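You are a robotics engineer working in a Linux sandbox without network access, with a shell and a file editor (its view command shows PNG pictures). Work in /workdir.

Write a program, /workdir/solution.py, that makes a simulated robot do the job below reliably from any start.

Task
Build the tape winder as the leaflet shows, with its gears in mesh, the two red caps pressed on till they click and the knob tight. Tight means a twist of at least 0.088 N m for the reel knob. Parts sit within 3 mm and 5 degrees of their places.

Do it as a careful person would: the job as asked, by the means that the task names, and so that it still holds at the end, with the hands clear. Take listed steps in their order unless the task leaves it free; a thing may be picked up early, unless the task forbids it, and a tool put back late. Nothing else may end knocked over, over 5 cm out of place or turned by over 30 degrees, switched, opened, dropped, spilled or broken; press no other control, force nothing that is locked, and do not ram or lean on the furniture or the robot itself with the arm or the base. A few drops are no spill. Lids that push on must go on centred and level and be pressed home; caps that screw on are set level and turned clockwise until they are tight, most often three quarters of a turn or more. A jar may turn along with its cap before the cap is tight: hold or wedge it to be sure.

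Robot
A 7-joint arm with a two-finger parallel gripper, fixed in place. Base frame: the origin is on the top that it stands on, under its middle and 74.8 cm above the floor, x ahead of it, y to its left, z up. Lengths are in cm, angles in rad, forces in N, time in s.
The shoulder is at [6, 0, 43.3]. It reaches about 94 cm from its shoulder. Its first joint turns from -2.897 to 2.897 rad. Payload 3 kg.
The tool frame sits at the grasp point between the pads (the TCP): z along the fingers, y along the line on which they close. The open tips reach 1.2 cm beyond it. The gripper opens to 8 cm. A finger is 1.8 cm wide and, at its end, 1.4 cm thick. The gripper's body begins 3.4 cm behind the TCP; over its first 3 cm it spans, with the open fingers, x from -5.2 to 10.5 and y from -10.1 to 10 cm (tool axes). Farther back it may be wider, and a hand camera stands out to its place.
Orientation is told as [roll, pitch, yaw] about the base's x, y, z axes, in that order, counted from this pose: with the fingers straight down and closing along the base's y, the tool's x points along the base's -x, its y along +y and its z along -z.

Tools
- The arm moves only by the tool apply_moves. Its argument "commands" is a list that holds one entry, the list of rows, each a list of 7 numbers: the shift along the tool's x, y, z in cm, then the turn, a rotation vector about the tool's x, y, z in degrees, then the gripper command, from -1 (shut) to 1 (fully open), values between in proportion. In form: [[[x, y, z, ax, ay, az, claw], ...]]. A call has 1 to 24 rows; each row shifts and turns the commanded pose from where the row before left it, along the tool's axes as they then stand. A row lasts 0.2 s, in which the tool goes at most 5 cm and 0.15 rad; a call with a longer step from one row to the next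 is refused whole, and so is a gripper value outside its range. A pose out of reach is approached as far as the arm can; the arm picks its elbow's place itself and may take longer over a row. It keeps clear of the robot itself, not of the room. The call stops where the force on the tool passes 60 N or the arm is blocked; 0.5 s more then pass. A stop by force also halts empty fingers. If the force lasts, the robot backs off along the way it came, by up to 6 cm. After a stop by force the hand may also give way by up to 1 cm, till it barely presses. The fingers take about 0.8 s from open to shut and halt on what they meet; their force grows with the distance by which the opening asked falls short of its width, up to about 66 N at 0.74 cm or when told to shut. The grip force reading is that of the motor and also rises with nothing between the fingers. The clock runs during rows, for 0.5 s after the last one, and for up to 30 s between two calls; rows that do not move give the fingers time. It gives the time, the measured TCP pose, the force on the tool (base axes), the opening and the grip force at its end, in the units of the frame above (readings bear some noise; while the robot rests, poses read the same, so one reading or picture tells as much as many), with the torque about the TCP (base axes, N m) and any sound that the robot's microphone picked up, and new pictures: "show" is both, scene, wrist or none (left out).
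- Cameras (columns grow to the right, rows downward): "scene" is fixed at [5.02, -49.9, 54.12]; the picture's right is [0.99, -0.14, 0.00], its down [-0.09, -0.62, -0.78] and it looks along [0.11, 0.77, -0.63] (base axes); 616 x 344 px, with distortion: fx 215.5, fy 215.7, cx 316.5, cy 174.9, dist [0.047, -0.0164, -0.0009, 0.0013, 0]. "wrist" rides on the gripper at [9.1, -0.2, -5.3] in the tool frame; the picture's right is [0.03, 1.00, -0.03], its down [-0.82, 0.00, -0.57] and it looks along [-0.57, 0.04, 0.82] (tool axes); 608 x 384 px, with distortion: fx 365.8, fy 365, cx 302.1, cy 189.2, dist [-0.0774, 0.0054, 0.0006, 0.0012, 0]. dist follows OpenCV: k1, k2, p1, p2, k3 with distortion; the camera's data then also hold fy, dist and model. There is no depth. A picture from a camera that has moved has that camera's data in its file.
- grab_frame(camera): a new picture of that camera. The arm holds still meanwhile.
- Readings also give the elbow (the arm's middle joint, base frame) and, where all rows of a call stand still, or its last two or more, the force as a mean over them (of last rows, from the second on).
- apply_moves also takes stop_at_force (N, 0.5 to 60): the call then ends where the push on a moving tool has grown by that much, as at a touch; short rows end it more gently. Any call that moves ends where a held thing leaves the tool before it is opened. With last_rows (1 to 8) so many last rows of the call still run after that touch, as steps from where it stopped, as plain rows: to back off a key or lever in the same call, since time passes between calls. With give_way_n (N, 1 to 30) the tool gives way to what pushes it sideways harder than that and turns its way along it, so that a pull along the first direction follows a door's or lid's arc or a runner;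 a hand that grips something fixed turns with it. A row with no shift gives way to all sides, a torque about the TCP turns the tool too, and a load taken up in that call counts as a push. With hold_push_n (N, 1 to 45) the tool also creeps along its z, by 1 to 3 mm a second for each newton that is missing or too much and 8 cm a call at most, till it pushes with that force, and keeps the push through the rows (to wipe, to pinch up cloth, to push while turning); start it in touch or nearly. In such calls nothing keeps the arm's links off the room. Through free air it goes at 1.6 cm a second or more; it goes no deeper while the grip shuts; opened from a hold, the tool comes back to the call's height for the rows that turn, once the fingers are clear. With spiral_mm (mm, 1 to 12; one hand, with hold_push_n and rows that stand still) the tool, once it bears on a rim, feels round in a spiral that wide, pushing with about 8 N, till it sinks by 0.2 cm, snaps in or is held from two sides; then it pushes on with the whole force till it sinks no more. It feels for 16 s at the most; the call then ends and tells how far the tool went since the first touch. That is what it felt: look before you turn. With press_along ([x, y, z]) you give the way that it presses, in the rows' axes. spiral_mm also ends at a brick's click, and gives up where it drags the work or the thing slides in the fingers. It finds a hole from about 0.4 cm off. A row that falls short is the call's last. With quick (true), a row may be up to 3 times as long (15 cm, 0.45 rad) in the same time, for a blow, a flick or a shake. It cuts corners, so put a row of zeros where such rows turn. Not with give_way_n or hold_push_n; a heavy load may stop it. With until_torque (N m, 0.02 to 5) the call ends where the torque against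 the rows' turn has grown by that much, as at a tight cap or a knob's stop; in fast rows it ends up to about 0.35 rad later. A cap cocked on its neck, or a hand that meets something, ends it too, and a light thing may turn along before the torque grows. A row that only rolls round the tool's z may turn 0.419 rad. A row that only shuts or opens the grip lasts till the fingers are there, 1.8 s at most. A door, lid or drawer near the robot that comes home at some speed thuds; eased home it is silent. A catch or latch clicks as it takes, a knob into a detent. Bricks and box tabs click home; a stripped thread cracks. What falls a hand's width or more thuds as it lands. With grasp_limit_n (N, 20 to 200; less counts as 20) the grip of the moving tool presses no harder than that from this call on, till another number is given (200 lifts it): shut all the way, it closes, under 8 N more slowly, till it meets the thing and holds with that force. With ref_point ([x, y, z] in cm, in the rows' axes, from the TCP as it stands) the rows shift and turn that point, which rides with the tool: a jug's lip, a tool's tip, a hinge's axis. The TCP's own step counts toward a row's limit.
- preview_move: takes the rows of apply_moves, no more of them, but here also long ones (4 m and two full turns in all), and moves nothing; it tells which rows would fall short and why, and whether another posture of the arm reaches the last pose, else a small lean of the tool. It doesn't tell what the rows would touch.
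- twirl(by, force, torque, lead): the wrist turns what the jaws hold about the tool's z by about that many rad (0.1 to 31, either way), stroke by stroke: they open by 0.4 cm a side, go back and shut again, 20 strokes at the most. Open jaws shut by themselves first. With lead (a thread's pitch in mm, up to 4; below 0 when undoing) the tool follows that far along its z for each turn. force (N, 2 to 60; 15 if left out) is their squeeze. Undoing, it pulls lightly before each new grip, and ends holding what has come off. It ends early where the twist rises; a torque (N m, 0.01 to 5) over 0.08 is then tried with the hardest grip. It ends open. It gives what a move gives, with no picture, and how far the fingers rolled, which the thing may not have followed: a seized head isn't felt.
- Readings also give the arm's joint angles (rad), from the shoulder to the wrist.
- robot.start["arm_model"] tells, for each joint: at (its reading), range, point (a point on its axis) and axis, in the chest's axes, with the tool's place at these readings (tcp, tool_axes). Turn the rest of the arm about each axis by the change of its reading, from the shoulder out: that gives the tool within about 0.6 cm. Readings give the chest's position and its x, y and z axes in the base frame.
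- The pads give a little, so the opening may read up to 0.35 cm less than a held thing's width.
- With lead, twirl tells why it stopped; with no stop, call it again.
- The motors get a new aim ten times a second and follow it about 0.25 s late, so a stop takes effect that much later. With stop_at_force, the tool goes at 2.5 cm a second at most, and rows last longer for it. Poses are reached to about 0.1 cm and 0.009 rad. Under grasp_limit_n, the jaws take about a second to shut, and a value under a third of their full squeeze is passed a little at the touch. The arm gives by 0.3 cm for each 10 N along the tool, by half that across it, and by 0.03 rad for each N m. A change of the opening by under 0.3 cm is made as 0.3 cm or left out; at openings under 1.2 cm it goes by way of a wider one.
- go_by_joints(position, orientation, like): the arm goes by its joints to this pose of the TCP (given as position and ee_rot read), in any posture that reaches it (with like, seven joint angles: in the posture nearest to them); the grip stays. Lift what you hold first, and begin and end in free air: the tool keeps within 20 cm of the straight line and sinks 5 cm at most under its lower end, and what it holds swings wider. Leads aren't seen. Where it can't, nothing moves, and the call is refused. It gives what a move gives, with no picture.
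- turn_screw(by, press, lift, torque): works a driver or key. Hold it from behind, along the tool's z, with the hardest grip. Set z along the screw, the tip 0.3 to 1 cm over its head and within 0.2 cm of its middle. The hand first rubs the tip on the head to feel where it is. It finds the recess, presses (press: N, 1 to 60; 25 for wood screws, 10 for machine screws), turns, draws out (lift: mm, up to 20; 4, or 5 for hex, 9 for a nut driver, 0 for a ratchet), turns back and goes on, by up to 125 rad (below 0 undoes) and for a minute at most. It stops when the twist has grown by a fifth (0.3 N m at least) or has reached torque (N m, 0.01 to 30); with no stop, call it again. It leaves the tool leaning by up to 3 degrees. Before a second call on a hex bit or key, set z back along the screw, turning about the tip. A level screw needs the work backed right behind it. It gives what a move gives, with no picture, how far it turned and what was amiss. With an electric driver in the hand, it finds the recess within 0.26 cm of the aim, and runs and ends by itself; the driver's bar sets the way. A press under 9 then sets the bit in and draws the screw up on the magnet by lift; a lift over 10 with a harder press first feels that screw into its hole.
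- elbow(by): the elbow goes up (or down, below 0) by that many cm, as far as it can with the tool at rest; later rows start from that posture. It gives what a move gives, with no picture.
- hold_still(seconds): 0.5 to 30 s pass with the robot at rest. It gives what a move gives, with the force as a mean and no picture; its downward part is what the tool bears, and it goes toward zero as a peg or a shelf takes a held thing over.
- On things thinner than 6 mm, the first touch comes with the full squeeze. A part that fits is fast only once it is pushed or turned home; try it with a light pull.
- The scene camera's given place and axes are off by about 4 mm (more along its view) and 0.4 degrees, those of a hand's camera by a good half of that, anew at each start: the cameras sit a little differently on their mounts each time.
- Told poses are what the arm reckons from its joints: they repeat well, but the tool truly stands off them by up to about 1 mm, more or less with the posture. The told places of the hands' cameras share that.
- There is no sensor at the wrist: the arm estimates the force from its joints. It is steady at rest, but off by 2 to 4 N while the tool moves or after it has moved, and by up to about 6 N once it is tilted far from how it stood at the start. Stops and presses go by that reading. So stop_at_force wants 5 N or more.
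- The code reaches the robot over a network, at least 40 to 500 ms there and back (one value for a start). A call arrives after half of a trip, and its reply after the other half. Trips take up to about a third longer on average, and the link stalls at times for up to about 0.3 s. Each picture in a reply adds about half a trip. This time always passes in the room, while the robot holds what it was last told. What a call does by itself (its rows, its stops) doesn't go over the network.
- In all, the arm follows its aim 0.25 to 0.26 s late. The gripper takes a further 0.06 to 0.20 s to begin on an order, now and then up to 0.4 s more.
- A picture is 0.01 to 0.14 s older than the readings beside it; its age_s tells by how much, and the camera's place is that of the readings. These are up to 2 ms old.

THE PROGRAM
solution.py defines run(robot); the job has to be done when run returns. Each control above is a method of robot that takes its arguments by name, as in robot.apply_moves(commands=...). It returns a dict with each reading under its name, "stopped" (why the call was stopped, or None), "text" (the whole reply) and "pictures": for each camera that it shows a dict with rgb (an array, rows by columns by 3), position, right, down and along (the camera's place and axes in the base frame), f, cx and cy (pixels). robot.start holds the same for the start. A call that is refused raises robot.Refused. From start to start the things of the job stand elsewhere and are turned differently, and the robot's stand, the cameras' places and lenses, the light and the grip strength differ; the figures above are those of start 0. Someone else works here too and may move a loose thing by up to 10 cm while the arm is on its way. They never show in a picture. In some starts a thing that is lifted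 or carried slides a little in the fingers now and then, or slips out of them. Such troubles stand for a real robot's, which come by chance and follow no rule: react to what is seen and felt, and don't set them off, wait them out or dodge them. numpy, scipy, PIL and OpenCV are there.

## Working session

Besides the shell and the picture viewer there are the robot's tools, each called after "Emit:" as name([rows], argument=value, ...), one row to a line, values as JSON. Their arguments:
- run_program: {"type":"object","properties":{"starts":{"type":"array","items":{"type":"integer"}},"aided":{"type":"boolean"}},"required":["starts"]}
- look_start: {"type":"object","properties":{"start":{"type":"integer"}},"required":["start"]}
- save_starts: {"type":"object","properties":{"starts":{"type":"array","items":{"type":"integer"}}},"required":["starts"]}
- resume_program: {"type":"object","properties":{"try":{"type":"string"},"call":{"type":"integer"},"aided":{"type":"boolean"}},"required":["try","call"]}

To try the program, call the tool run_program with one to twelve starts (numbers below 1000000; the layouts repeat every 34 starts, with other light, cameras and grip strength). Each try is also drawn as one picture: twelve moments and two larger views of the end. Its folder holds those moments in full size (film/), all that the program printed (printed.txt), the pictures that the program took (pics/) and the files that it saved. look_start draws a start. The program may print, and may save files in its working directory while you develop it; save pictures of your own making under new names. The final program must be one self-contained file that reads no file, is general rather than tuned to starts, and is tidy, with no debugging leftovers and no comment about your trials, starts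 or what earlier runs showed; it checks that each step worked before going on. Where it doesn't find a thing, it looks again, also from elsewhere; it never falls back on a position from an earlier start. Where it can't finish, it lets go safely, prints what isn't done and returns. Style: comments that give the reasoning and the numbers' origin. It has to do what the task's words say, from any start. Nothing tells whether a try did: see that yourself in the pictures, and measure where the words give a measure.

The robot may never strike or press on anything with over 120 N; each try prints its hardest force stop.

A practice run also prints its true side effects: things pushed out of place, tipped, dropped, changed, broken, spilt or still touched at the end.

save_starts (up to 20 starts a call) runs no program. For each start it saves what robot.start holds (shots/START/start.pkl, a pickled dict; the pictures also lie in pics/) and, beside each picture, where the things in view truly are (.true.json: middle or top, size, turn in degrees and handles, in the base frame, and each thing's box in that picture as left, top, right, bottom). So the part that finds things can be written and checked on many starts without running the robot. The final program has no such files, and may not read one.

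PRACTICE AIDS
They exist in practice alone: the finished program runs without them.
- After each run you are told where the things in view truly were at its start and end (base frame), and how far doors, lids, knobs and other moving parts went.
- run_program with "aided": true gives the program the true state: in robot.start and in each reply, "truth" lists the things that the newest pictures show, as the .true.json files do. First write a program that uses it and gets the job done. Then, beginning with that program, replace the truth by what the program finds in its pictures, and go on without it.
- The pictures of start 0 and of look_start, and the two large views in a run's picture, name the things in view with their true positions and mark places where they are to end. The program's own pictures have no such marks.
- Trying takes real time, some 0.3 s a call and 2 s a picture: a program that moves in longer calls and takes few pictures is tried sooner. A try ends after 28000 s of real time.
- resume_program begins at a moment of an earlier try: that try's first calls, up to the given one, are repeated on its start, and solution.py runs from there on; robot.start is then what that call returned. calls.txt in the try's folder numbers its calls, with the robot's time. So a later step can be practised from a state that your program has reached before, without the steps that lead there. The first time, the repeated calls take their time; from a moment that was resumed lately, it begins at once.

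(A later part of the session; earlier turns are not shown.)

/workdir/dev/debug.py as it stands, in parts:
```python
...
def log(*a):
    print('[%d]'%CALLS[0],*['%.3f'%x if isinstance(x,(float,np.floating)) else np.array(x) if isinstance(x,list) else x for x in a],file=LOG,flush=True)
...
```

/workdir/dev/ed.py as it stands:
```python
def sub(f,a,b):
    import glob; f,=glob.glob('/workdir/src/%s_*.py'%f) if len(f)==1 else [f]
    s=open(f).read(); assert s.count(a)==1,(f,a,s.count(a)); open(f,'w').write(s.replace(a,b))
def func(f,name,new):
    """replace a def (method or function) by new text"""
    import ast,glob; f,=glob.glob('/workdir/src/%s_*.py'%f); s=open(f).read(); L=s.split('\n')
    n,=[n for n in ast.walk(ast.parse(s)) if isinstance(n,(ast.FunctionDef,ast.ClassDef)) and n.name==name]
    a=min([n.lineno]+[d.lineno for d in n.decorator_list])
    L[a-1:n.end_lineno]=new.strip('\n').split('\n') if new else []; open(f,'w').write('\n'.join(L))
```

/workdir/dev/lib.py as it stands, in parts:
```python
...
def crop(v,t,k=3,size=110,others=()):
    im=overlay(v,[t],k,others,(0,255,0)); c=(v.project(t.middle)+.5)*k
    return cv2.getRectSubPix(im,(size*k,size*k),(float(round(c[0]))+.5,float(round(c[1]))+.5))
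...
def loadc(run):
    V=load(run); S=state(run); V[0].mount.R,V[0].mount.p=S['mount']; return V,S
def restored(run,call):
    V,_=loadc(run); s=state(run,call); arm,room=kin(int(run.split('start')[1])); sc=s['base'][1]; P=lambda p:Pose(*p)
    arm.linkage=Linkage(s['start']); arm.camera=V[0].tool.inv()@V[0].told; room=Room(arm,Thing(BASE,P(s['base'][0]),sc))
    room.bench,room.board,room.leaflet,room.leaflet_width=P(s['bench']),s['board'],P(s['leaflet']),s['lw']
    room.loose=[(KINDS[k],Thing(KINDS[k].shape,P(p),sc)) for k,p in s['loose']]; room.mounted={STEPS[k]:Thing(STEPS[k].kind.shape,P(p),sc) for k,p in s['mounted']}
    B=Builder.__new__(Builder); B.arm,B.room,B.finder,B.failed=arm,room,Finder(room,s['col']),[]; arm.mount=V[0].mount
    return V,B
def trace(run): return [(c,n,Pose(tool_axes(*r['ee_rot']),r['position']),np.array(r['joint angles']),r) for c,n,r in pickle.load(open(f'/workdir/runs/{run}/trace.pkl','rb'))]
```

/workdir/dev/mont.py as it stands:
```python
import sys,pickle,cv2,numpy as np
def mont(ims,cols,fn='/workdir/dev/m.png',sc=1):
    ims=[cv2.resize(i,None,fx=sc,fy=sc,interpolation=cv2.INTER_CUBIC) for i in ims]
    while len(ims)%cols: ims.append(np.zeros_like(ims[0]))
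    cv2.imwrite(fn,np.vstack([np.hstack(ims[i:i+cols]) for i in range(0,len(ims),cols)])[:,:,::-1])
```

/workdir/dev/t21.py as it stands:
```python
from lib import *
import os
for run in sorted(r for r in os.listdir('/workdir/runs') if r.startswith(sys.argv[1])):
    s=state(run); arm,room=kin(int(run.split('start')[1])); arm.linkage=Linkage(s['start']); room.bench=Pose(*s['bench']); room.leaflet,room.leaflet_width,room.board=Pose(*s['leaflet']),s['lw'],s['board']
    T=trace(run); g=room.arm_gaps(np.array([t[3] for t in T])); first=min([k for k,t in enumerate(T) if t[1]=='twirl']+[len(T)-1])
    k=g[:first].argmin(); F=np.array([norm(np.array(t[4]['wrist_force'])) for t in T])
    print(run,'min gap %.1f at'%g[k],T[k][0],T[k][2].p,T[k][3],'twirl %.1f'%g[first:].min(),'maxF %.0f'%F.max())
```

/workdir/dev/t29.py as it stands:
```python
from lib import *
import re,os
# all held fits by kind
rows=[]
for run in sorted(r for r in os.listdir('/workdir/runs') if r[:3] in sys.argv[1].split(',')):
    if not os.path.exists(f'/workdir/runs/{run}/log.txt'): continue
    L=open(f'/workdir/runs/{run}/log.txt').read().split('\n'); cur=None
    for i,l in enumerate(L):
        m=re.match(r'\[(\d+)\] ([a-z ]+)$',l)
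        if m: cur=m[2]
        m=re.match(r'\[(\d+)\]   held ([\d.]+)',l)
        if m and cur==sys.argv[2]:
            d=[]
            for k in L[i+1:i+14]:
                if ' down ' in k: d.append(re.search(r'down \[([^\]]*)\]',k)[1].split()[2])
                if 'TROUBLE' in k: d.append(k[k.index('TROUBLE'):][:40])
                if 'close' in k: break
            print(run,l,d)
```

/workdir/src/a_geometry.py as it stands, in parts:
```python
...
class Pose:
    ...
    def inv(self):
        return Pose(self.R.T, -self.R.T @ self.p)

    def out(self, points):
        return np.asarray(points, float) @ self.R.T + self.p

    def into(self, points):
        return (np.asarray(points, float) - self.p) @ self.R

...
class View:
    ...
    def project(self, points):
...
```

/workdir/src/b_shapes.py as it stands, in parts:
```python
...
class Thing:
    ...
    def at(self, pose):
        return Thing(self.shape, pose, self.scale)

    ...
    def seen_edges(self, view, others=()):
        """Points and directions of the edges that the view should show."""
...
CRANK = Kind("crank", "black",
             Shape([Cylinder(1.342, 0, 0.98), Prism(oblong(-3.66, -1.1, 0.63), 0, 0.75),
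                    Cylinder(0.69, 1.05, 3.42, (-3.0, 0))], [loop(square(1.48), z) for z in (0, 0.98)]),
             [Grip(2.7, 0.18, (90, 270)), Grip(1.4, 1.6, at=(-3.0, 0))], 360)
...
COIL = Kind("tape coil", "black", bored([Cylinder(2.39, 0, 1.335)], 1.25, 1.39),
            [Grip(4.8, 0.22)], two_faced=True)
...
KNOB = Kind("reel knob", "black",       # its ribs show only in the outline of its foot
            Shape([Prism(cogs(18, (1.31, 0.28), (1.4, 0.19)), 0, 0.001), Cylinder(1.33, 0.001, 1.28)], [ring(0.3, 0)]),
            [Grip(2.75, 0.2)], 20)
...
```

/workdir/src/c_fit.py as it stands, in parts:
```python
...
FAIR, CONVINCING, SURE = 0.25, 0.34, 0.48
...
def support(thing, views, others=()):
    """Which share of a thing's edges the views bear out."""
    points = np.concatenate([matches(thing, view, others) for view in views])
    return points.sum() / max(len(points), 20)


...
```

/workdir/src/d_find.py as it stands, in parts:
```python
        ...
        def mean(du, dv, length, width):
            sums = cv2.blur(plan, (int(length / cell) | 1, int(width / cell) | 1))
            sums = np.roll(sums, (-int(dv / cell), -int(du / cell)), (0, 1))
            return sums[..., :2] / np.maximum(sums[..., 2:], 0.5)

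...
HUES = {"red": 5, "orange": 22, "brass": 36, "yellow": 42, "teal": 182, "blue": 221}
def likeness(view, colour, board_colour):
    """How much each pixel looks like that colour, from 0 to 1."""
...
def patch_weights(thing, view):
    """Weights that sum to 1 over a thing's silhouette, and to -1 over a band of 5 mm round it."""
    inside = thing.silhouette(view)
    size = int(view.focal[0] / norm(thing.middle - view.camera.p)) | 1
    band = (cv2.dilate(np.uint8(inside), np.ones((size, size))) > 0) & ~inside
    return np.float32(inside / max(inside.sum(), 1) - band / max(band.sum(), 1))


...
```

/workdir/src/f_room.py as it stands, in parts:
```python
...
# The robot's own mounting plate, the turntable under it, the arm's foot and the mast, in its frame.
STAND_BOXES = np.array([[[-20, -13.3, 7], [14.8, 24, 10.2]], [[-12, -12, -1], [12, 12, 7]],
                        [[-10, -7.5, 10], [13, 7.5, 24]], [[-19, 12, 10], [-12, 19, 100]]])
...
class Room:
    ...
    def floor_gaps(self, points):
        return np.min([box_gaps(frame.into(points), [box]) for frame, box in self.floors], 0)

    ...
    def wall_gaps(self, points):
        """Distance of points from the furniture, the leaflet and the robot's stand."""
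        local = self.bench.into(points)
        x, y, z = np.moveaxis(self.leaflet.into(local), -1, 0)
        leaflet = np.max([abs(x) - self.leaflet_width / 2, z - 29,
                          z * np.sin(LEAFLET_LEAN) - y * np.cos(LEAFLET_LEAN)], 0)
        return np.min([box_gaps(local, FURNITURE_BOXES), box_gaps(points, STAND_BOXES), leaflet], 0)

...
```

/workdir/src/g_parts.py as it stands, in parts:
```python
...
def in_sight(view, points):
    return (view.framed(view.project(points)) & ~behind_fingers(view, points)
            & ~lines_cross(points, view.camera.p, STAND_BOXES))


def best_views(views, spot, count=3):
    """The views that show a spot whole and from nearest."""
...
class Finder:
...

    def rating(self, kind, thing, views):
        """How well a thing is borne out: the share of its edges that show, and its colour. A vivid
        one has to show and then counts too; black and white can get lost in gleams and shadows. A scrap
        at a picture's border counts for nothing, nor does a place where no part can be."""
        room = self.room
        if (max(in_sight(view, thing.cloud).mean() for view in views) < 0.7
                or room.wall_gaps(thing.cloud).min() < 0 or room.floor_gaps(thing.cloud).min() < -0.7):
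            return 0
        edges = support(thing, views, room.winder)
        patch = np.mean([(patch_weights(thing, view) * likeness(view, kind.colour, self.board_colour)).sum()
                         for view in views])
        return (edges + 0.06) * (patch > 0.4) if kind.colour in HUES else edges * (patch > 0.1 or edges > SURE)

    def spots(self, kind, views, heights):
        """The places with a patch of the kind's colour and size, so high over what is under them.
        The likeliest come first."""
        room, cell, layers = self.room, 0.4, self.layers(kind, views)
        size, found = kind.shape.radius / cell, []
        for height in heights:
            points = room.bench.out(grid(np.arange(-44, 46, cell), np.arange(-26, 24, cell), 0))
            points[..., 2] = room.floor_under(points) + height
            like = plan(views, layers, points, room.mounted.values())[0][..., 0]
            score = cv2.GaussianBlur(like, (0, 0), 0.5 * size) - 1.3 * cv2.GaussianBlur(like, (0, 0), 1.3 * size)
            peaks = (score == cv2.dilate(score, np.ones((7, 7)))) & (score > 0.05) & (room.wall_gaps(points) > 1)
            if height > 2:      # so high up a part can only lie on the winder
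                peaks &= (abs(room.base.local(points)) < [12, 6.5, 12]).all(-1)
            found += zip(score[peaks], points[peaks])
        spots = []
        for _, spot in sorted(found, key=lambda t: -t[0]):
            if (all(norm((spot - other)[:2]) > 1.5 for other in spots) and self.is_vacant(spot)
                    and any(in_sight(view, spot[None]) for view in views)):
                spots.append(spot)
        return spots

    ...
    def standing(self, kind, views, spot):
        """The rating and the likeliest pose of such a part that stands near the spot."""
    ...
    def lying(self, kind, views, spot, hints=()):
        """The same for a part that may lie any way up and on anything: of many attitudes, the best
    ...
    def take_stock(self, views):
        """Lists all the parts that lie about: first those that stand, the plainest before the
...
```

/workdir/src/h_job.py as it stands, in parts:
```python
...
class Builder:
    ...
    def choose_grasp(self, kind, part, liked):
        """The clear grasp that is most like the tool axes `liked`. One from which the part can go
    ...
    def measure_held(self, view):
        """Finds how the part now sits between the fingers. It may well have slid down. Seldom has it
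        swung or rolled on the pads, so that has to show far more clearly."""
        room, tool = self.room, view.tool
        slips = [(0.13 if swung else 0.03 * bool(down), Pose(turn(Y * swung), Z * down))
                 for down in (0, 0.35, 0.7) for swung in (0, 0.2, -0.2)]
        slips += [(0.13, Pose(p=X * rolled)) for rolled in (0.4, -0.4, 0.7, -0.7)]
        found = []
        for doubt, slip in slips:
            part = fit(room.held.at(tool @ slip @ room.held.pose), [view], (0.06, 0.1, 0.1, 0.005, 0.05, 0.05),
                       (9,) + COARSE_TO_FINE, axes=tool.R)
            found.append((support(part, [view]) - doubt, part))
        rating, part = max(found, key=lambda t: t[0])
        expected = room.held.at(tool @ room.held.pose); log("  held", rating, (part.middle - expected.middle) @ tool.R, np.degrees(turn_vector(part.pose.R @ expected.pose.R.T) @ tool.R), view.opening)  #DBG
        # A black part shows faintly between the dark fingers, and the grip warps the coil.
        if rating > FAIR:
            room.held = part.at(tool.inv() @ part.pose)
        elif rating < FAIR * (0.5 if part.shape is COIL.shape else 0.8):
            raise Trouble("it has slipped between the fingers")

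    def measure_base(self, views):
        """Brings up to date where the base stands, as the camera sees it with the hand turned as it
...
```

View /workdir/runs/031_start111/film.png

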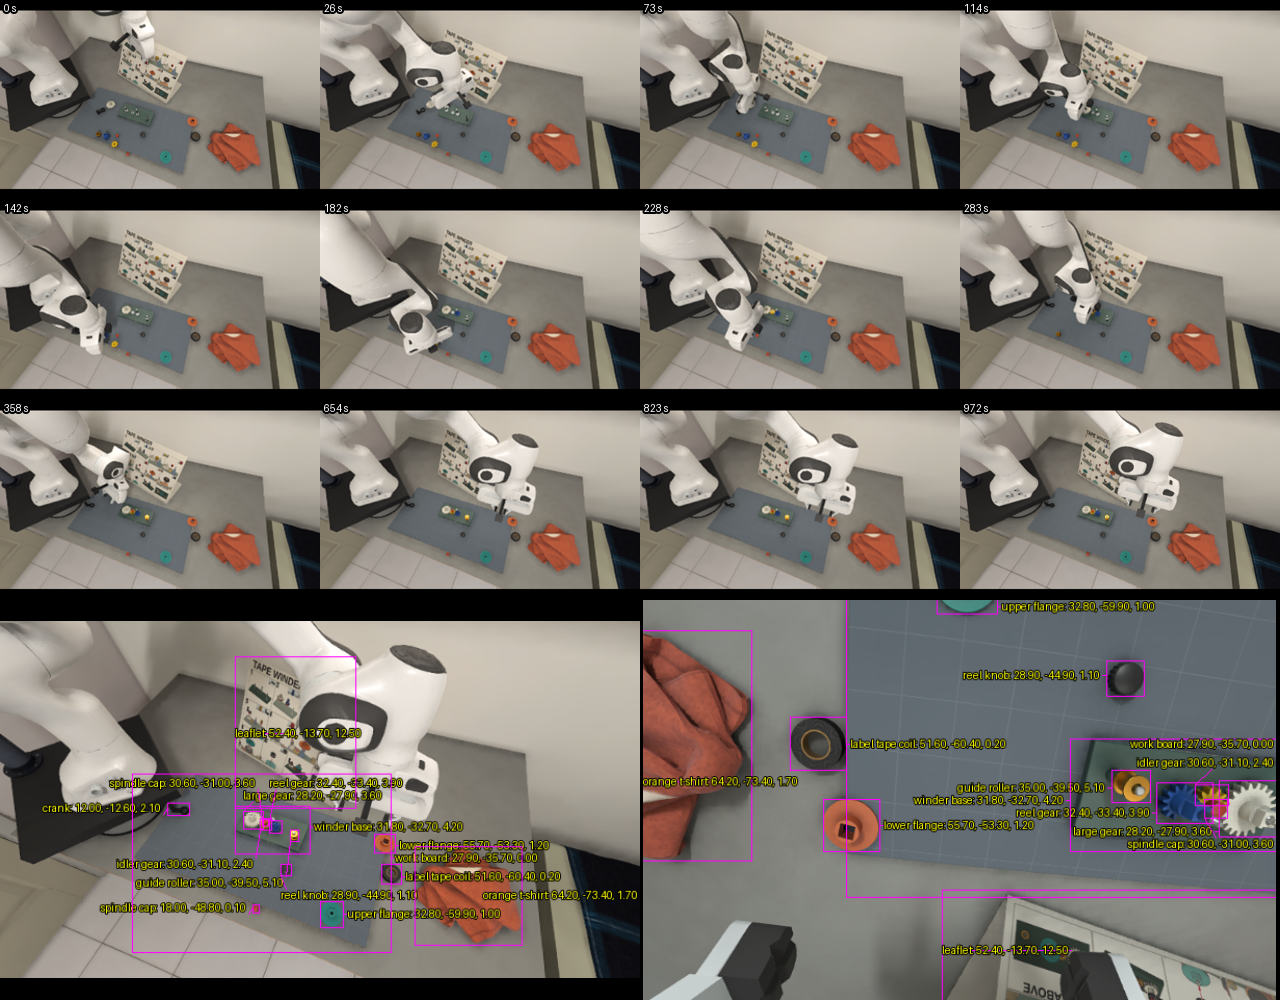

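```bash
cd /workdir; grep -n "crank" runs/031_start111/log.txt | cut -c1-120 | head -30; grep -h "close" runs/031_start111/log.txt | tail -3; cd dev; python3 t21.py 031
```

```text
8:[27]   stock  crank 0.575 [ 16.01 -19.92   2.02] 0.257
89:[194] crank
92:[203] crank
100:[216]   stock THOROUGH crank 0.557 [ 35.16 -82.02   5.37] 90.210
103:[218] crank
121:[246] crank
129:[259]   stock THOROUGH crank 0.495 [ 27.66 -25.22   1.1 ] 76.195
132:[261] crank
148:[287]   stock THOROUGH crank 0.368 [ 50.99 -59.41   1.06] 72.636
152:[294] crank
160:[307]   stock THOROUGH crank 0.542 [ 27.77 -25.26   0.68] 76.165
163:[309] crank
181:[338] crank
189:[351]   stock THOROUGH crank 0.464 [ 27.52 -25.23   1.32] 76.347
192:[353] crank
[171]   close 0.713 [  9.81 -32.26   1.4 ] [-0.04  0.   -0.03] 0.364 detour 0.000
[201]   close 0.157 [ 20.28 -16.5    2.5 ] [4.27 3.43 0.48] 99.597 detour 0.500
[292]   close 0.250 [ 51.39 -59.57   0.58] [ 0.4  -0.16 -0.48] 109.884 detour 1.568
031_start103 min gap 5.7 at 39 [26.66 22.54 11.83] [ 0.93  0.29  0.12  2.88  0.86 -0.04 -2.75] twirl 11.7 maxF 35
031_start104 min gap -2.5 at 214 [ 31.2  -26.73   7.33] [ 0.05  0.65 -0.57  2.56  0.9   0.31  1.79] twirl 7.0 maxF 17
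031_start111 min gap 0.1 at 38 [ 22.17 -18.93   4.58] [-0.94  0.65  0.09  2.95  0.12 -0.46 -3.31] twirl 4.3 maxF 38
031_start113 min gap 1.0 at 96 [21.84 14.3   2.1 ] [ 0.12  0.83  0.48  2.9   0.53 -0.43 -2.83] twirl 8.5 maxF 13
031_start114 min gap -0.1 at 119 [ 17.26 -23.97  23.72] [-0.31 -0.58 -0.89  3.03 -1.06  0.86 -0.63] twirl 5.7 maxF 25
031_start117 min gap -0.5 at 206 [ 28.57 -21.39  16.45] [ 0.75  0.32 -1.24  2.88  0.52  0.36 -1.2 ] twirl 5.2 maxF 30
031_start120 min gap -0.1 at 36 [35.54 -8.79 12.19] [-0.1   0.25 -0.13  2.83  0.36  0.28 -0.02] twirl 4.9 maxF 38
031_start121 min gap 5.7 at 201 [15.07 26.94  3.27] [1.   0.71 0.12 2.4  0.13 0.82 0.12] twirl 13.4 maxF 26
031_start123 min gap 1.8 at 39 [ 25.12 -25.71  11.99] [-0.78  0.29  0.04  2.85  0.76 -0.02 -0.48] twirl 3.0 maxF 41
031_start125 min gap 2.4 at 117 [28.31 12.26  2.68] [ 0.13  0.81  0.42  2.85  0.59 -0.56 -1.14] twirl 10.4 maxF 39
031_start131 min gap 3.8 at 120 [30.17 -7.53  3.32] [-0.5   0.73  0.24  2.9   0.33 -0.51 -0.68] twirl 5.6 maxF 22
031_start134 min gap -2.7 at 1 [ 27.43 -44.11  25.04] [-0.37  0.18 -0.73  2.43  0.23  0.59 -1.28] twirl -1.1 maxF 13
```

```bash
cd /workdir/dev; cat > sm.py <<'EOF'
import re,os,sys,numpy as np
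for run in sorted(r for r in os.listdir('/workdir/runs') if r[:3] in sys.argv[1].split(',')):
    L=open(f'/workdir/runs/{run}/log.txt').read().split('\n'); out=[]; tw=[]; snaps=0
    for l in L:
        m=re.match(r'\[(\d+)\] ([a-z ]+)$',l)
        if m: cur=m[2]
        if 'TROUBLE' in l: out.append(l[:l.index(']')+1]+cur[:7]+':'+l.split('TROUBLE')[1][:22])
        if 'REFUSED' in l: out.append('R')
        if '!' in l and 'snap' in l: snaps+=1
        elif '!' in l and ('thud' in l or 'block' in l or 'crack' in l or 'True' in l): out.append(l[:70])
        if 'tighten' in l: tw.append(l.split()[2])
        m=re.match(r'\[(\d+)\]   check ([\d.]+) \[([^\]]*)\] ([\d.]+)',l)
        if m and (float(m[2])<0.3 or abs(np.array(m[3].split(),float)).max()>0.17 or float(m[4])>(5 if cur=='crank' else 3)): out.append(f'[{m[1]}]chk {cur[:7]} {m[2]} {m[3]} {m[4]}')
    print(run,'snaps',snaps,'tw',tw[-2:],L[-2][6:],'|',' ; '.join(out))
EOF
python3 sm.py 031
```

```text
031_start103 snaps 2 tw ['0.891', '0.840'] real 1521.879 cpu 140.189 | [265]chk red cap 0.479 -0.02  0.02  0.18 0.585 ; R
031_start104 snaps 2 tw ['0.590', '0.492'] real 1955.399 cpu 210.607 | R ; [354]chk tape co 0.081 -0.04  0.14  0.08 1.607 ; [354]tape co: it doesn't sit on its
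031_start111 snaps 1 tw [] real 2674.546 cpu 1308.350 | [201]crank: it no longer lies whe ; [216]crank: the fingers can't get ; [244]crank: it is nowhere to be s ; [259]crank: the fingers can't get ; [292]crank: it no longer lies whe ; [307]crank: the fingers can't get ; [336]crank: it is nowhere to be s ; [351]crank: the fingers can't get ; [379]crank: it is nowhere to be s
031_start113 snaps 2 tw ['0.521', '0.420'] real 1824.338 cpu 168.459 | 
031_start114 snaps 2 tw ['0.618', '0.560'] real 3028.350 cpu 769.824 | [39]large g: it slipped out of the ; [54]large g: the fingers can't get ; [109]large g: it no longer lies whe ; R ; [643]chk reel kn 0.333  0.08 -0.05  0.19 1.003
031_start117 snaps 2 tw ['0.431', '0.690'] real 1798.747 cpu 197.357 | [333]tape co: it has slipped betwee
031_start120 snaps 2 tw ['0.259', '0.219'] real 1904.275 cpu 221.525 | [199]guide r: the fingers didn't cl ; R
031_start121 snaps 2 tw ['0.210', '0.610'] real 1602.436 cpu 157.863 | [427]chk upper f 0.420 -0.09  0.03  0.22 0.288
031_start123 snaps 2 tw ['0.258', '0.247'] real 1821.159 cpu 219.329 | 
031_start125 snaps 2 tw ['0.261', '0.290'] real 1987.503 cpu 326.669 | [30]large g: it no longer lies whe ; [286]chk red cap 0.672 -0.04  0.02  0.18 0.711 ; [440]reel kn: it no longer lies whe ; [455]reel kn: the fingers can't get
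031_start131 snaps 2 tw ['0.390', '0.381'] real 1748.439 cpu 185.604 | R ; [34]large g: it no longer lies whe ; [269]chk crank 0.362 -0.04  0.06  0.22 0.815
031_start134 snaps 2 tw ['0.360', '0.330'] real 1829.492 cpu 196.308 | [59]large g: it slipped out of the ; [227]chk red cap 0.587 -0.06  0.01  0.2  1.289 ; [285]chk crank 0.399  0.02 -0.    0.22 2.889
```

```bash
cd /workdir; F='grep -v -e gear.-\?[0-9] -e base -e press -e gently'; W=130 dev/lg 031_start104 315 400 | $F; echo; cut -c1-130 runs/031_start114/log.txt | awk '{n=substr($1,2)+0; if(n>=30&&n<=165)print}' | $F | grep -v "stock  [^l]\|stock  lower"; echo; cut -c1-130 runs/031_start125/log.txt | awk '{n=substr($1,2)+0; if(n>=430&&n<=480)print}' | $F; grep "stock.*knob" runs/031_start125/log.txt; W=130 dev/lg 031_start117 320 340 | $F
```

```text
[317]   check 0.747 [-0.01 -0.02  0.14] 0.022
[317] tape coil
[322]   close 0.752 [ 49.22 -38.21   0.99] [ 0.02 -0.01 -0.  ] 0.147 detour 0.000
[337]   grip [ 0.06  0.05 -0.05] -0.093 0.200
[338]   mount gaps 0.152 1.472 0.050
[344]   held 0.287 [-0.05  0.13 -0.15] [-0.11 -1.39 -0.27] 4.670
[347]   over [-0.   -0.1   0.15]
[348]   down [0.09 0.09 0.71] [1.5 4.8 3.6] 4.700 1.500
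[349]   down [0.1  0.21 0.05] [4.5 7.7 7.1] 4.720 3.200
[354]   check 0.081 [-0.04  0.14  0.08] 1.607
[354] TROUBLE it doesn't sit on its seat 5.590
[356] tape coil
[374]   close 0.552 [ 44.51 -19.21   6.8 ] [ 0.03  0.02 -0.02] 70.953 detour 0.444
[388]   grip [-0.05  0.05 -0.01] -0.093 0.400
[396]   put down [ 34.05 -27.91   0.82] 0.213

[30]   close 0.560 [ 31.46 -10.64   1.81] [-0.04  0.04 -0.04] 0.256 detour 0.000
[36]   grip [ 0.03  0.03 -0.01] -0.044 36.500
[37]   mount gaps 0.746 2.293 0.050
[39]    ! apply_moves None stopped in row 4: the held thing left the tool; the commanded pose is now the measured one False [ 36.4
[39] TROUBLE it slipped out of the fingers 0.000
[41] large gear
[54] TROUBLE the fingers can't get at it 7.980
[56] large gear
[88]   close 0.571 [ 35.23 -11.61   1.72] [ 0.13  0.03 -0.04] 131.949 detour 2.693
[94]   grip [0.03 0.01 0.02] -0.056 36.200
[102]   put down [ 49.46 -49.5    3.05] 80.555
[109]   close 0.119 [ 48.45 -51.18   2.77] [-1.01 -1.68 -0.18] 90.557 detour 0.756
[109] TROUBLE it no longer lies where it was seen 2.820
[111] large gear
[116] REFUSED go_by_joints it found no way there; nothing moved
[131]   close 0.357 [ 49.21 -51.91   1.71] [-0.05 -0.11  0.  ] 131.816 detour 2.454
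[136]   grip [ 0.06  0.06 -0.02] -0.046 35.800
[144]   put down [ 50.96 -48.08   3.35] 63.118
[151]   close 0.436 [ 51.58 -45.29   1.91] [ 0.63  2.79 -1.3 ] 0.530 detour 0.902
[157]   close 0.484 [ 51.51 -45.3    1.79] [-0.08 -0.01 -0.11] 0.076 detour 0.000
[162]   close 0.509 [ 51.44 -45.3    1.71] [-0.06  0.01 -0.09] 0.472 detour 0.000

[430]   down [-0.05  0.01  0.09] [-3.5  0.   7. ] 1.920 32.500
[435]   check 0.533 [-0.09  0.03  0.1 ] 0.463
[435] reel knob
[440]   close 0.000 [47.83 -3.68  1.05] [-0.35 -0.31  0.58] 21.250 detour 0.351
[440] TROUBLE it no longer lies where it was seen 3.420
[442] reel knob
[455]   stock THOROUGH reel knob 0.715 [56.48 22.15  2.18] 75.818
[455] TROUBLE the fingers can't get at it 8.000
[457] reel knob
[470]   stock THOROUGH reel knob 0.435 [46.14  9.6   1.38] 0.199
[476]   close 0.459 [46.14  9.63  1.4 ] [0.01 0.03 0.02] 0.403 detour 0.000
[25]   stock  reel knob 0.495 [46.12  9.59  1.4 ] 0.430
[45]   stock  reel knob 0.491 [48.18 -3.37  0.46] 6.406
[455]   stock THOROUGH reel knob 0.715 [56.48 22.15  2.18] 75.818
[470]   stock THOROUGH reel knob 0.435 [46.14  9.6   1.38] 0.199
[326]   grip [ 0.04 -0.    0.02] -0.014 1.000
[327]   mount gaps 0.130 1.254 0.051
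[333]   held 0.112 [-0.04 -0.1  -0.07] [-0.01  0.28  0.01] 4.980
[333] TROUBLE it has slipped between the fingers 4.980
[339]   put down [ 38.49 -44.91   1.  ] 0.357
[339] tape coil
```

```bash
cd /workdir/dev; grep "^\[45\]" ../runs/031_start125/log.txt | cut -c1-100; cat > t38.py <<'EOF'
from lib import *
ims=[]
for run,c in (('031_start104',344),('031_start117',333),('031_start125',None)):
    V,S=loadc(run)
    if c is None:
        import re; c=[int(m[1]) for m in re.finditer(r'\[(\d+)\]   held',open(f'/workdir/runs/{run}/log.txt').read())][8]
    v=[v for v in V if v.tag==c][-1]
    ims.append(cv2.resize(np.uint8(255*(v.rgb/255.)**0.6)[170:,170:470],None,fx=1.7,fy=1.7,interpolation=cv2.INTER_CUBIC))
cv2.imwrite('/tmp/a.png',np.hstack(ims)[...,::-1])
EOF
python3 t38.py; sed -i "s/if ' down ' in k/if ']   down ' in k/" t29.py; python3 t29.py 028,031 "tape coil" | cut -c1-150; grep -h -B3 "  grip" ../runs/031_start1{04,17,25,03}/log.txt | grep gently | tail -12
```

```text
[45]   base 0.606 1 [0.04 0.   0.05] [-0.08  0.01 -0.  ]
[45]   stock  large gear 0.608 [28.29 19.94  2.42] 0.067
[45]   stock  reel gear 0.545 [70.03 23.18  2.78] 0.157
[45]   stock  idler gear 0.646 [28.35 12.24  1.27] 0.336
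[45]   stock  red cap 0.764 [40.59 -0.44  1.23] 0.047
[45]   stock  guide roller 0.732 [38.96  9.44  1.86] 0.439
[45]   stock  crank 0.586 [47.68 -2.21  2.43] 0.427
[45]   stock  red cap 0.702 [62.5   4.77  1.31] 0.047
[45]   stock  lower flange 0.794 [81.1   5.66  1.45] 0.463
[45]   stock  tape coil 0.732 [82.24 34.25  1.34] 21.753
[45]   stock  upper flange 0.762 [88.55 18.57  0.82] 10.599
[45]   stock  reel knob 0.491 [48.18 -3.37  0.46] 6.406
028_start36 [346]   held 0.440 [-0.02 -0.03  0.11] [-0.12  0.34  0.03] 4.720 ['-0.11']
028_start46 [406]   held 0.398 [ 0.03 -0.03 -0.07] [ 0.13 -3.01  0.67] 4.730 ['0.02']
028_start49 [360]   held 0.352 [ 0.02 -0.03  0.19] [ 0.01  1.31 -0.02] 4.960 ['-0.08']
028_start53 [365]   held 0.380 [-0.16 -0.01 -0.1 ] [  0.38 -11.7    2.52] 4.560 ['0.14']
028_start55 [380]   held 0.171 [-0.15 -0.07  0.04] [-0.11  6.94  3.17] 4.710 ['-0.12']
028_start56 [358]   held 0.162 [-0.11  0.1  -0.24] [ 0.07  2.27 -0.25] 4.350 ['-0.03']
028_start57 [630]   held 0.262 [-0.09  0.14 -0.19] [-0.04 -0.16 -0.02] 4.800 ['0.16']
028_start63 [339]   held 0.510 [-0.07  0.05  0.01] [ 0.22 -1.31  0.49] 4.870 ['-0.12']
028_start66 [632]   held 0.664 [-0.11  0.03  0.03] [ 0.16 -0.74  0.22] 5.120 ['-0.18']
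028_start77 [442]   held 0.343 [-0.09  0.01  0.04] [ 0.52  4.35 -3.82] 4.610 ['-0.08']
028_start88 [365]   held 0.600 [-0.04  0.03  0.03] [ 0.16 -0.14  0.06] 5.080 ['-0.08']
031_start103 [342]   held 0.622 [-0.05  0.01  0.06] [-0.11 -0.16 -0.06] 4.850 ['-0.06']
031_start104 [344]   held 0.287 [-0.05  0.13 -0.15] [-0.11 -1.39 -0.27] 4.670 ['0.71', '0.05', "TROUBLE it doesn't sit on its seat 5.590"]
031_start104 [426]   held 0.410 [-0.15  0.03 -0.12] [-0.1   0.65  0.16] 4.700 ['0.01']
031_start113 [391]   held 0.242 [-0.05  0.04 -0.08] [ 0.25  2.95 -1.43] 4.940 ['-0.06']
031_start114 [523]   held 0.365 [-0.02  0.05 -0.1 ] [ 0.22  0.44 -0.21] 4.770 ['0.13']
031_start117 [333]   held 0.112 [-0.04 -0.1  -0.07] [-0.01  0.28  0.01] 4.980 ['TROUBLE it has slipped between the finge']
031_start117 [376]   held 0.510 [-0.04 -0.05 -0.  ] [-0.2  -0.29 -0.15] 4.980 ['-0.11']
031_start120 [419]   held 0.539 [-0.1   0.01 -0.08] [ 0.26 -2.34  1.04] 4.900 ['0.11']
031_start121 [368]   held 0.148 [-0.11  0.13 -0.01] [-0.09  3.79  0.77] 4.560 ['0.04']
031_start123 [388]   held 0.268 [-0.07  0.03 -0.1 ] [ 0.   -0.38  0.  ] 4.720 ['0.08']
031_start125 [374]   held 0.607 [-0.04 -0.02  0.04] [ 0.04 -0.02  0.01] 4.850 ['-0.05']
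031_start131 [362]   held 0.488 [-0.07  0.01 -0.05] [ 0.22 -0.06 -0.01] 4.860 ['0.02']
031_start134 [385]   held 0.364 [-0.11 -0.03 -0.18] [ 0.26  0.07 -0.02] 5.080 ['0.05']
[365]   gently 0.060 0.076 0.000
[367]   gently 0.030 -0.014 0.500
[369]   gently 0.000 -0.014 0.900
[333]   gently 0.000 -0.001 0.000
[335]   gently -0.030 -0.001 0.000
[337]   gently -0.060 -0.081 0.600
[363]   gently 0.000 0.029 0.100
[365]   gently -0.030 0.029 0.000
[367]   gently -0.060 -0.001 3.200
[331]   gently 0.060 0.067 0.100
[333]   gently 0.030 0.067 0.100
[335]   gently 0.000 -0.013 1.400
```

View /tmp/a.png

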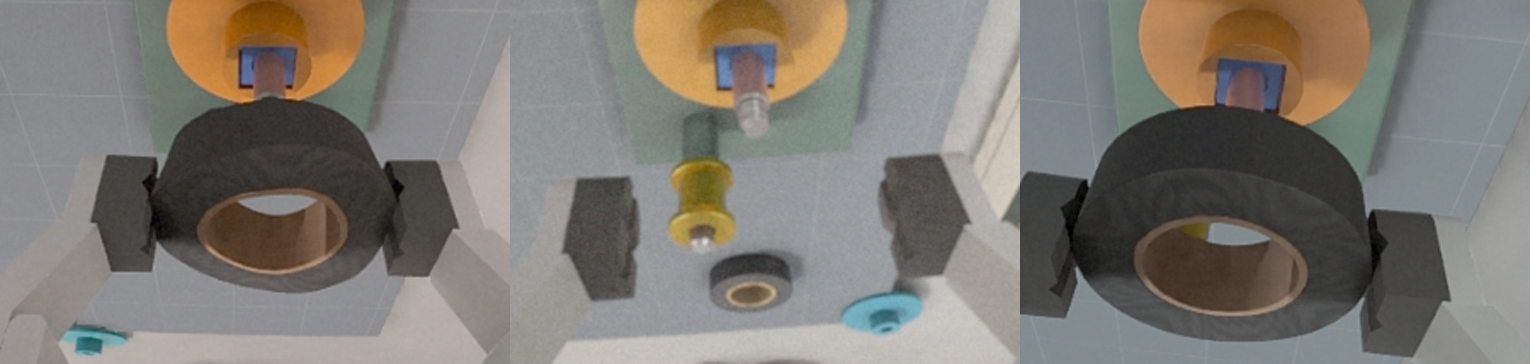

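```bash
cd /workdir/dev; cat > e11.py <<'EOF'
from ed import *
sub('h','''        # A black part shows faintly between the dark fingers, and the grip warps the coil.
        if rating > FAIR:
            room.held = part.at(tool.inv() @ part.pose)
        elif rating < FAIR * (0.5 if part.shape is COIL.shape else 0.8):
''','''        # A black part shows faintly between the dark fingers, and the grip may warp the coil. Then
        # it is better taken to sit as it was gripped.
        lost, trusted = (FAIR / 2, CONVINCING) if part.shape is COIL.shape else (0.8 * FAIR, FAIR)
        if rating > trusted:
            room.held = part.at(tool.inv() @ part.pose)
        elif rating < lost:
''')
EOF
python3 e11.py; cat > t39.py <<'EOF'
from lib import *
ims=[]
for run,c,kind,spot in (('031_start111',216,CRANK,[35.16,-82.02,5.37]),('031_start111',259,CRANK,[27.66,-25.22,1.1]),('031_start125',455,KNOB,[56.48,22.15,2.18]),('031_start125',455,KNOB,[46.14,9.6,1.38])):
    V,B=restored(run,c-1); views=[v for v in V if v.tag<=c][-6:]; B.measure_base(views); vs=best_views(views,np.array(spot))
    r,t=B.finder.lying(kind,vs,np.array(spot)); print(r,t.middle,[(len(t.seen_edges(v,B.room.winder)[0]),len(t.seen_edges(v)[0])) for v in vs],B.room.floor_gaps(t.cloud).min(),B.room.bench.into(t.middle),B.finder.standing(kind,vs,np.array(spot))[0])
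    ims.append(crop(vs[0],t,3,120,B.room.winder))
V,B=restored('031_start111',215); row=[]
for c in (216,244,259):
    v=[v for v in V if v.tag<=c][-6:]; v=best_views(v,np.array([12,-12.6,2.]))[0]; print(v.project([12,-12.6,2])); row.append(cv2.resize(v.rgb,(480,303)))
cv2.imwrite('/tmp/a.png',np.vstack([np.hstack(ims),np.hstack(row)])[...,::-1])
EOF
python3 t39.py | grep -v "  base\|  gear"
```

```text
0.0 [ 37.32 -83.94   2.89] [(279, 279)] 0.9159465551368844 [ 44.27 -26.38   2.53] 0
0.4321084309670307 [ 27.31 -25.24   1.89] [(180, 330), (246, 361), (241, 358)] -0.6717867541718603 [-8.64  0.94  1.53] 0.18374301326169554
0.7028939950706637 [56.27 22.5   2.06] [(86, 204), (0, 204), (16, 206)] -0.690219659069807 [2.17 2.81 1.35] 0.0
0.424368639027401 [46.13  9.61  1.37] [(164, 164), (198, 198), (201, 201)] -0.04511476536537029 [-9.93 -8.27  0.66] 0.4672390837477817
[439.57 205.28]
[576.75 306.68]
[440.15 204.28]
```

View /tmp/a.png

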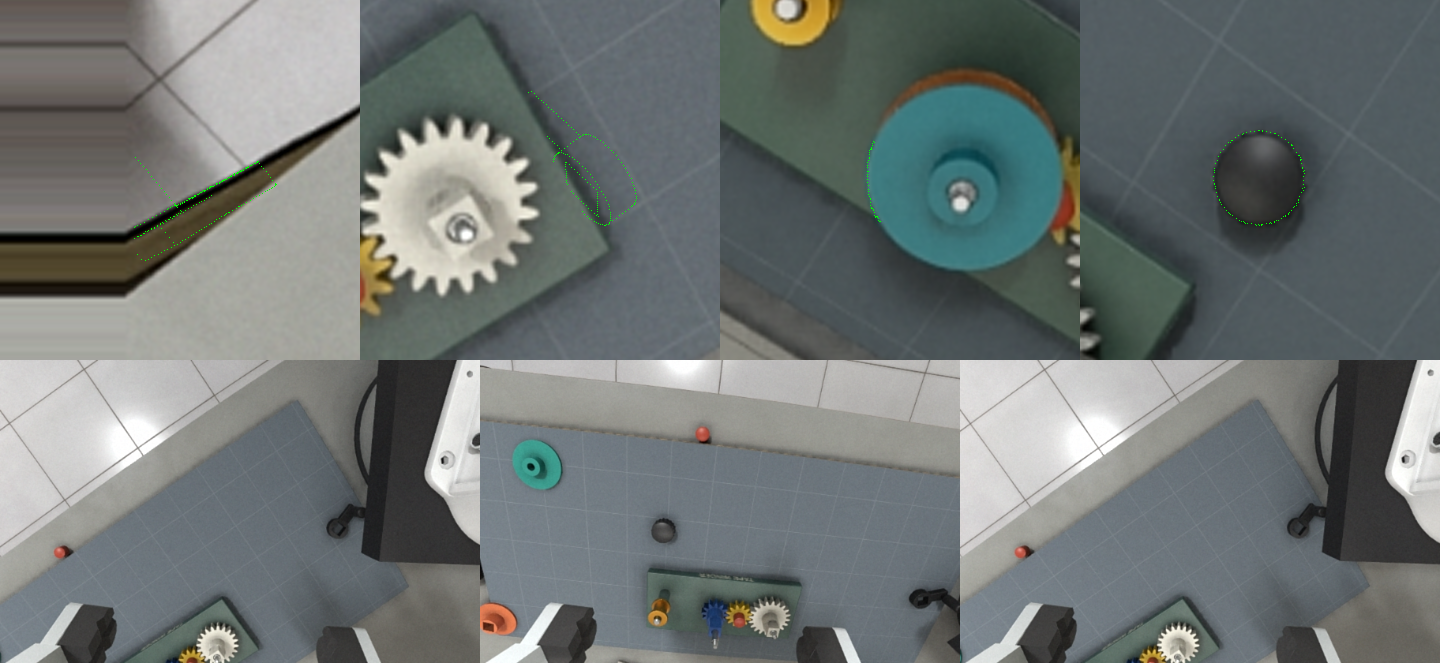

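```bash
cd /workdir/dev; grep -n "lost, trusted" ../src/h_job.py | head -2; cat > e12.py <<'EOF'
from ed import *
sub('f',"[[-12, -12, -1], [12, 12, 7]]","[[-9, -9, -1], [9, 9, 7]]")
sub('g',"np.arange(-26, 24, cell)","np.arange(-23.5, 24, cell)")
func('g','rating','''
    def rating(self, kind, thing, views):
        """How well a thing is borne out: the share of its edges that show, and its colour. A vivid
        one has to show and then counts too; black and white can get lost in gleams and shadows. A
        scrap at a picture's border or behind the winder counts for nothing, nor does a place where
        no part can be."""
        room = self.room
        if (max(in_sight(view, thing.cloud).mean() for view in views) < 0.7
                or all(len(thing.seen_edges(view, room.winder)[0]) <= len(thing.seen_edges(view)[0]) / 2 for view in views)
                or room.wall_gaps(thing.cloud).min() < 0 or room.floor_gaps(thing.cloud).min() < -0.6):
            return 0
        edges = support(thing, views, room.winder)
        patch = np.mean([(patch_weights(thing, view) * likeness(view, kind.colour, self.board_colour)).sum()
                         for view in views])
        return (edges + 0.06) * (patch > 0.4) if kind.colour in HUES else edges * (patch > 0.1 or edges > SURE)
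''')
EOF
python3 e12.py; cat > t40.py <<'EOF'
from lib import *
import lib
for run,c,kind in (('031_start111',216,CRANK),('031_start111',244,CRANK),('031_start111',259,CRANK),('031_start125',455,KNOB)):
    V,B=restored(run,c-1); views=[v for v in V if v.tag<=c][-6:]; B.measure_base(views); t=time.time(); B.finder.take_stock(views); print(time.time()-t)
    T={c:(P,q,r) for c,n,P,q,r in trace(run)}; c0=max(k for k in T if k<=c); arm=B.arm; arm.aim=arm.pose=T[c0][0]; arm.joints=T[c0][1]
    for k,p in B.room.loose:
        if k is kind:
            try: g=B.choose_grasp(kind,p,arm.aim.R); print('GRASP',g.detour,g.tool.p)
            except Trouble as e: print('GRASP',e)
EOF
python3 t40.py | grep "crank\|knob\|GRASP\|^[0-9]"; sed -n 1,200p ../src/d_find.py
```

```text
305:        lost, trusted = (FAIR / 2, CONVINCING) if part.shape is COIL.shape else (0.8 * FAIR, FAIR)
  stock  crank 0.5720147372058805 [ 12.05 -12.67   2.  ] 0.20336861941992246
  stock  reel knob 0.5170504831392561 [ 28.86 -44.95   1.01] 0.20108220331708038
4.443730115890503
GRASP the fingers can't get at it
  stock  crank 0.6045116047826198 [ 12.06 -12.57   2.01] 0.29188481823163875
  stock  reel knob 0.45129231413785953 [ 28.85 -44.92   1.03] 0.221024330506735
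6.804804801940918
GRASP the fingers can't get at it
  stock  crank 0.5718623206783539 [ 12.08 -12.64   2.  ] 0.11980494681844656
  stock  reel knob 0.5149936754940442 [ 28.86 -44.96   1.02] 0.2435374919596719
4.321573734283447
GRASP the fingers can't get at it
  stock THOROUGH reel knob 0.46821850288308436 [46.13  9.6   1.38] 0.20652737527670323
66.35318398475647
GRASP 0.0 [46.12  9.6   2.13]
# ---------------------------------------------------------------------------------------------
# Finding things
# ---------------------------------------------------------------------------------------------

def spot_base(view, about=0.0, board_share=0.6):
    """The base's rough pose, turned by less than a right angle from `about`. On a plan drawn from
    the picture it is a green oblong near the back edge of a larger blue one, the board."""
    cell = 0.5
    grid = np.arange(-100, 100, cell)
    pixels = view.project(np.dstack([*np.meshgrid(grid, grid), np.full((len(grid),) * 2, 1.5)]))
    shown = view.framed(pixels)
    r, g, b = np.log(sample(view.image, pixels) + 10).transpose(2, 0, 1)
    green, blue = (tint - np.median(tint[shown]) for tint in (g - (r + b) / 2, b - r))
    layers = np.float32(np.dstack([green.clip(-0.03, 0.15), blue.clip(-0.05, 0.2), shown]) * shown[..., None])
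    u, v = np.meshgrid(np.arange(0, 110, cell), np.arange(-45, 55, cell))
    best = (-1, None)
    for yaw in about + np.radians(np.arange(-90, 90, 3)):
        frame = Pose(turn(Z * yaw))
        plan = sample(layers, (frame.out(np.dstack([u, v, 0 * u]))[..., :2] - grid[0]) / cell)

        def mean(du, dv, length, width):
            sums = cv2.blur(plan, (int(length / cell) | 1, int(width / cell) | 1))
            sums = np.roll(sums, (-int(dv / cell), -int(du / cell)), (0, 1))
            return sums[..., :2] / np.maximum(sums[..., 2:], 0.5)

        plate = mean(0, 0, 19, 8.5) - (mean(0, 6.5, 19, 2) + mean(0, -6.5, 19, 2)
                                       + mean(12.5, 0, 2, 8) + mean(-12.5, 0, 2, 8)) / 4
        board = mean(0, -5, 62, 28) - (mean(0, 12, 58, 3) + mean(0, -21.5, 58, 3)
                                       + mean(35, -5, 3, 26) + mean(-35, -5, 3, 26)) / 4
        score = (plate[..., 0] + board_share * board[..., 1]) * ((u > 35) & (u < 72) & (v > -22) & (v < 38))
        k = np.unravel_index(score.argmax(), score.shape)
        if score[k] > best[0]:
            best = (score[k], Pose(frame.R, frame.out([u[k], v[k], 0.3])))
    return best[1]


def plan(views, layers, points, hiders=()):
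    """The mean of what the views show at a table of points; `layers` holds an image for each view."""
    total, count = 0, 1e-6
    for view, layer in zip(views, layers):
        pixels = view.project(points)
        shown = view.framed(pixels)
        shown[shown] = ~behind_fingers(view, points[shown])
        for thing in hiders:
            shown[shown] = ~thing.hides(points[shown], view.camera.p)
        total = total + np.atleast_3d(sample(layer, pixels)) * shown[..., None]
        count = count + shown[..., None]
    return np.float32(total / count), count[..., 0] > 0.5


def grid(xs, ys, z):
    return np.dstack([*np.meshgrid(xs, ys), np.full((len(ys), len(xs)), z)])


def measure_board(views, bench):
    """The board's low and high corner in the base's frame, and its colour. Its edges lie where its
    blue gives way most sharply to the bench's warm grey."""
    images = [view.image for view in views]
    colours, shown = plan(views, images, bench.out(grid(np.arange(-28, 29), np.arange(-17, 8), 0)))
    board_colour, reaches = np.median(colours[shown], 0), []
    for side, expected, half in ((np.pi, 32, 12), (-np.pi / 2, 14.4, 28), (0, 32, 12), (np.pi / 2, 14.4, 28)):
        outward = expected + np.arange(-3.5, 3.5, 0.1)
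        frame = bench @ Pose(turn(Z * side), BOARD_MIDDLE)
        colours, shown = plan(views, images, frame.out(grid(outward, np.arange(-half, half, 0.5), 0)))
        warmth = np.log(colours + 10) @ [1.3, 0, -1]
        steps = np.clip(warmth[:, 4:] - warmth[:, :-4], -0.2, 0.2) * shown[:, 4:] * shown[:, :-4]
        reaches.append(outward[2 + steps.sum(0).argmax()])
    return BOARD_MIDDLE + [[-reaches[0], -reaches[1], -BOARD_THICKNESS], [*reaches[2:], 0]], board_colour


def measure_leaflet(views, bench):
    """How clearly the sheet's lower edge shows, its middle in the bench's frame, and its length. It
    is a bright margin behind a line of shadow, 38 to 46 cm long."""
    cell = 0.2
    us, vs = np.arange(-50, 50, cell), np.arange(10.4, 40, cell)
    colours, shown = plan(views, [view.image for view in views], bench.out(grid(us, vs, -0.26)))
    layers = np.float32(np.dstack([np.log(colours[..., 0] + 10), shown]))
    lines = []
    for yaw in np.radians(np.arange(-26, 26, 0.5)):
        points = Pose(turn(Z * yaw)).out(grid(np.arange(-45, 45), np.arange(2, 30, cell), -BOARD_THICKNESS))
        light, seen = sample(layers, (points[..., :2] - [us[0], vs[0]]) / cell).transpose(2, 0, 1)
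        seen = seen[3:] * seen[:-3] > 0.99
        steps = np.clip(light[3:] - light[:-3], -0.3, 0.3) * seen
        # The printed lines farther up the sheet are steps too, but there is no bare bench before them.
        score = cv2.blur(steps - np.roll(cv2.blur(abs(steps), (1, 11)), 11, 0), (43, 1)).max(1)
        k = score.argmax()
        lines.append((score[k], yaw, points[k], (steps[k] - 0.15) * seen[k]))
    clarity, yaw, points, evidence = max(lines, key=lambda t: t[0])
    # Where an end is out of sight several stretches fit about equally well, and all of them count.
    sums = {(a, b): evidence[a:b + 1].sum() for a in range(52) for b in range(a + 38, min(a + 47, 90))}
    ends = np.array([stretch for stretch, total in sums.items() if total > max(sums.values()) - 0.2])
    left, right = points[ends.min()], points[ends.max()]
    return clarity, Pose(turn(Z * yaw), (left + right) / 2), norm(right - left) + 2


# In degrees, with the board taken as grey. From light to light they stray by up to 12.
HUES = {"red": 5, "orange": 22, "brass": 36, "yellow": 42, "teal": 182, "blue": 221}


def likeness(view, colour, board_colour):
    """How much each pixel looks like that colour, from 0 to 1."""
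    if colour not in view.likenesses:
        rgb = (view.image + 5) / (board_colour + 5)
        chroma = rgb @ np.exp(2j * np.pi / 3 * np.arange(3)) / rgb.max(-1)
        vivid = np.clip((abs(chroma) - 0.22) / 0.12, 0, 1)
        if colour in HUES:
            like = vivid * np.clip((24 - abs(wrap(np.angle(chroma, deg=True) - HUES[colour], 360))) / 8, 0, 1)
        else:
            # Black and white are judged against some 10 cm round about, which takes out the arm's shadow.
            grey = view.image.mean(-1)
            size = int(10 * view.focal[0] / max(view.camera.p[2], 10) / 4) | 1
            ground = cv2.resize(cv2.medianBlur(np.uint8(grey[::4, ::4]), size), grey.shape[::-1])
            contrast = np.log((grey + 10) / (ground + 10.0))
            like = (1 - vivid) * np.clip((contrast - 0.05 if colour == "white" else -contrast - 0.15) / 0.25, 0, 1)
        view.likenesses[colour] = np.float32(like)
    return view.likenesses[colour]


def edge_bearings(image):
    """Each pixel's edge as a complex number: its size tells how distinct the edge is, and its angle
    is twice the bearing along it, so that it doesn't matter which side is the brighter."""
    slopes = (cv2.Sobel(image, -1, 1, 0) + 1j * cv2.Sobel(image, -1, 0, 1)) / 4
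    return -(slopes ** 2).sum(-1) / ((abs(slopes) ** 2).sum(-1) + 12.0 ** 2)


def patch_weights(thing, view):
    """Weights that sum to 1 over a thing's silhouette, and to -1 over a band of 5 mm round it."""
    inside = thing.silhouette(view)
    size = int(view.focal[0] / norm(thing.middle - view.camera.p)) | 1
    band = (cv2.dilate(np.uint8(inside), np.ones((size, size))) > 0) & ~inside
    return np.float32(inside / max(inside.sum(), 1) - band / max(band.sum(), 1))


def slide(thing, views, features, shifts, others):
    """The thing at that one of the shifts where its edges and its patch of colour match the views
    best, and how well they do."""
    score = 0
    for view, feature in zip(views, features):
        points, directions = thing.seen_edges(view, others)
        if len(points) < 10:
            continue
        pixels = view.project(points)
        bearings = (unit(view.project(points + 0.01 * directions) - pixels) @ [1, 1j]) ** 2 / len(points)
        template = np.zeros(feature.shape, np.float32)
        template[..., 2] = 0.5 * patch_weights(thing, view)
        columns, rows = np.round(pixels).astype(int).T
        np.add.at(template[..., :2], (rows, columns), np.c_[bearings.real, bearings.imag])
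        moves = view.project(thing.middle + shifts) - view.project(thing.middle)
        pad = int(abs(moves).max()) + 2
        x, y, w, h = cv2.boundingRect(np.uint8(template[..., 2] != 0))
        window = cv2.getRectSubPix(feature, (w + 2 * pad, h + 2 * pad), (x + (w - 1) / 2, y + (h - 1) / 2))
        score = score + sample(cv2.matchTemplate(window, template[y:y + h, x:x + w], cv2.TM_CCORR),
                               (moves + pad)[None])[0]
    return np.max(score), thing.at(thing.pose.shifted(shifts[np.argmax(score)]))
```

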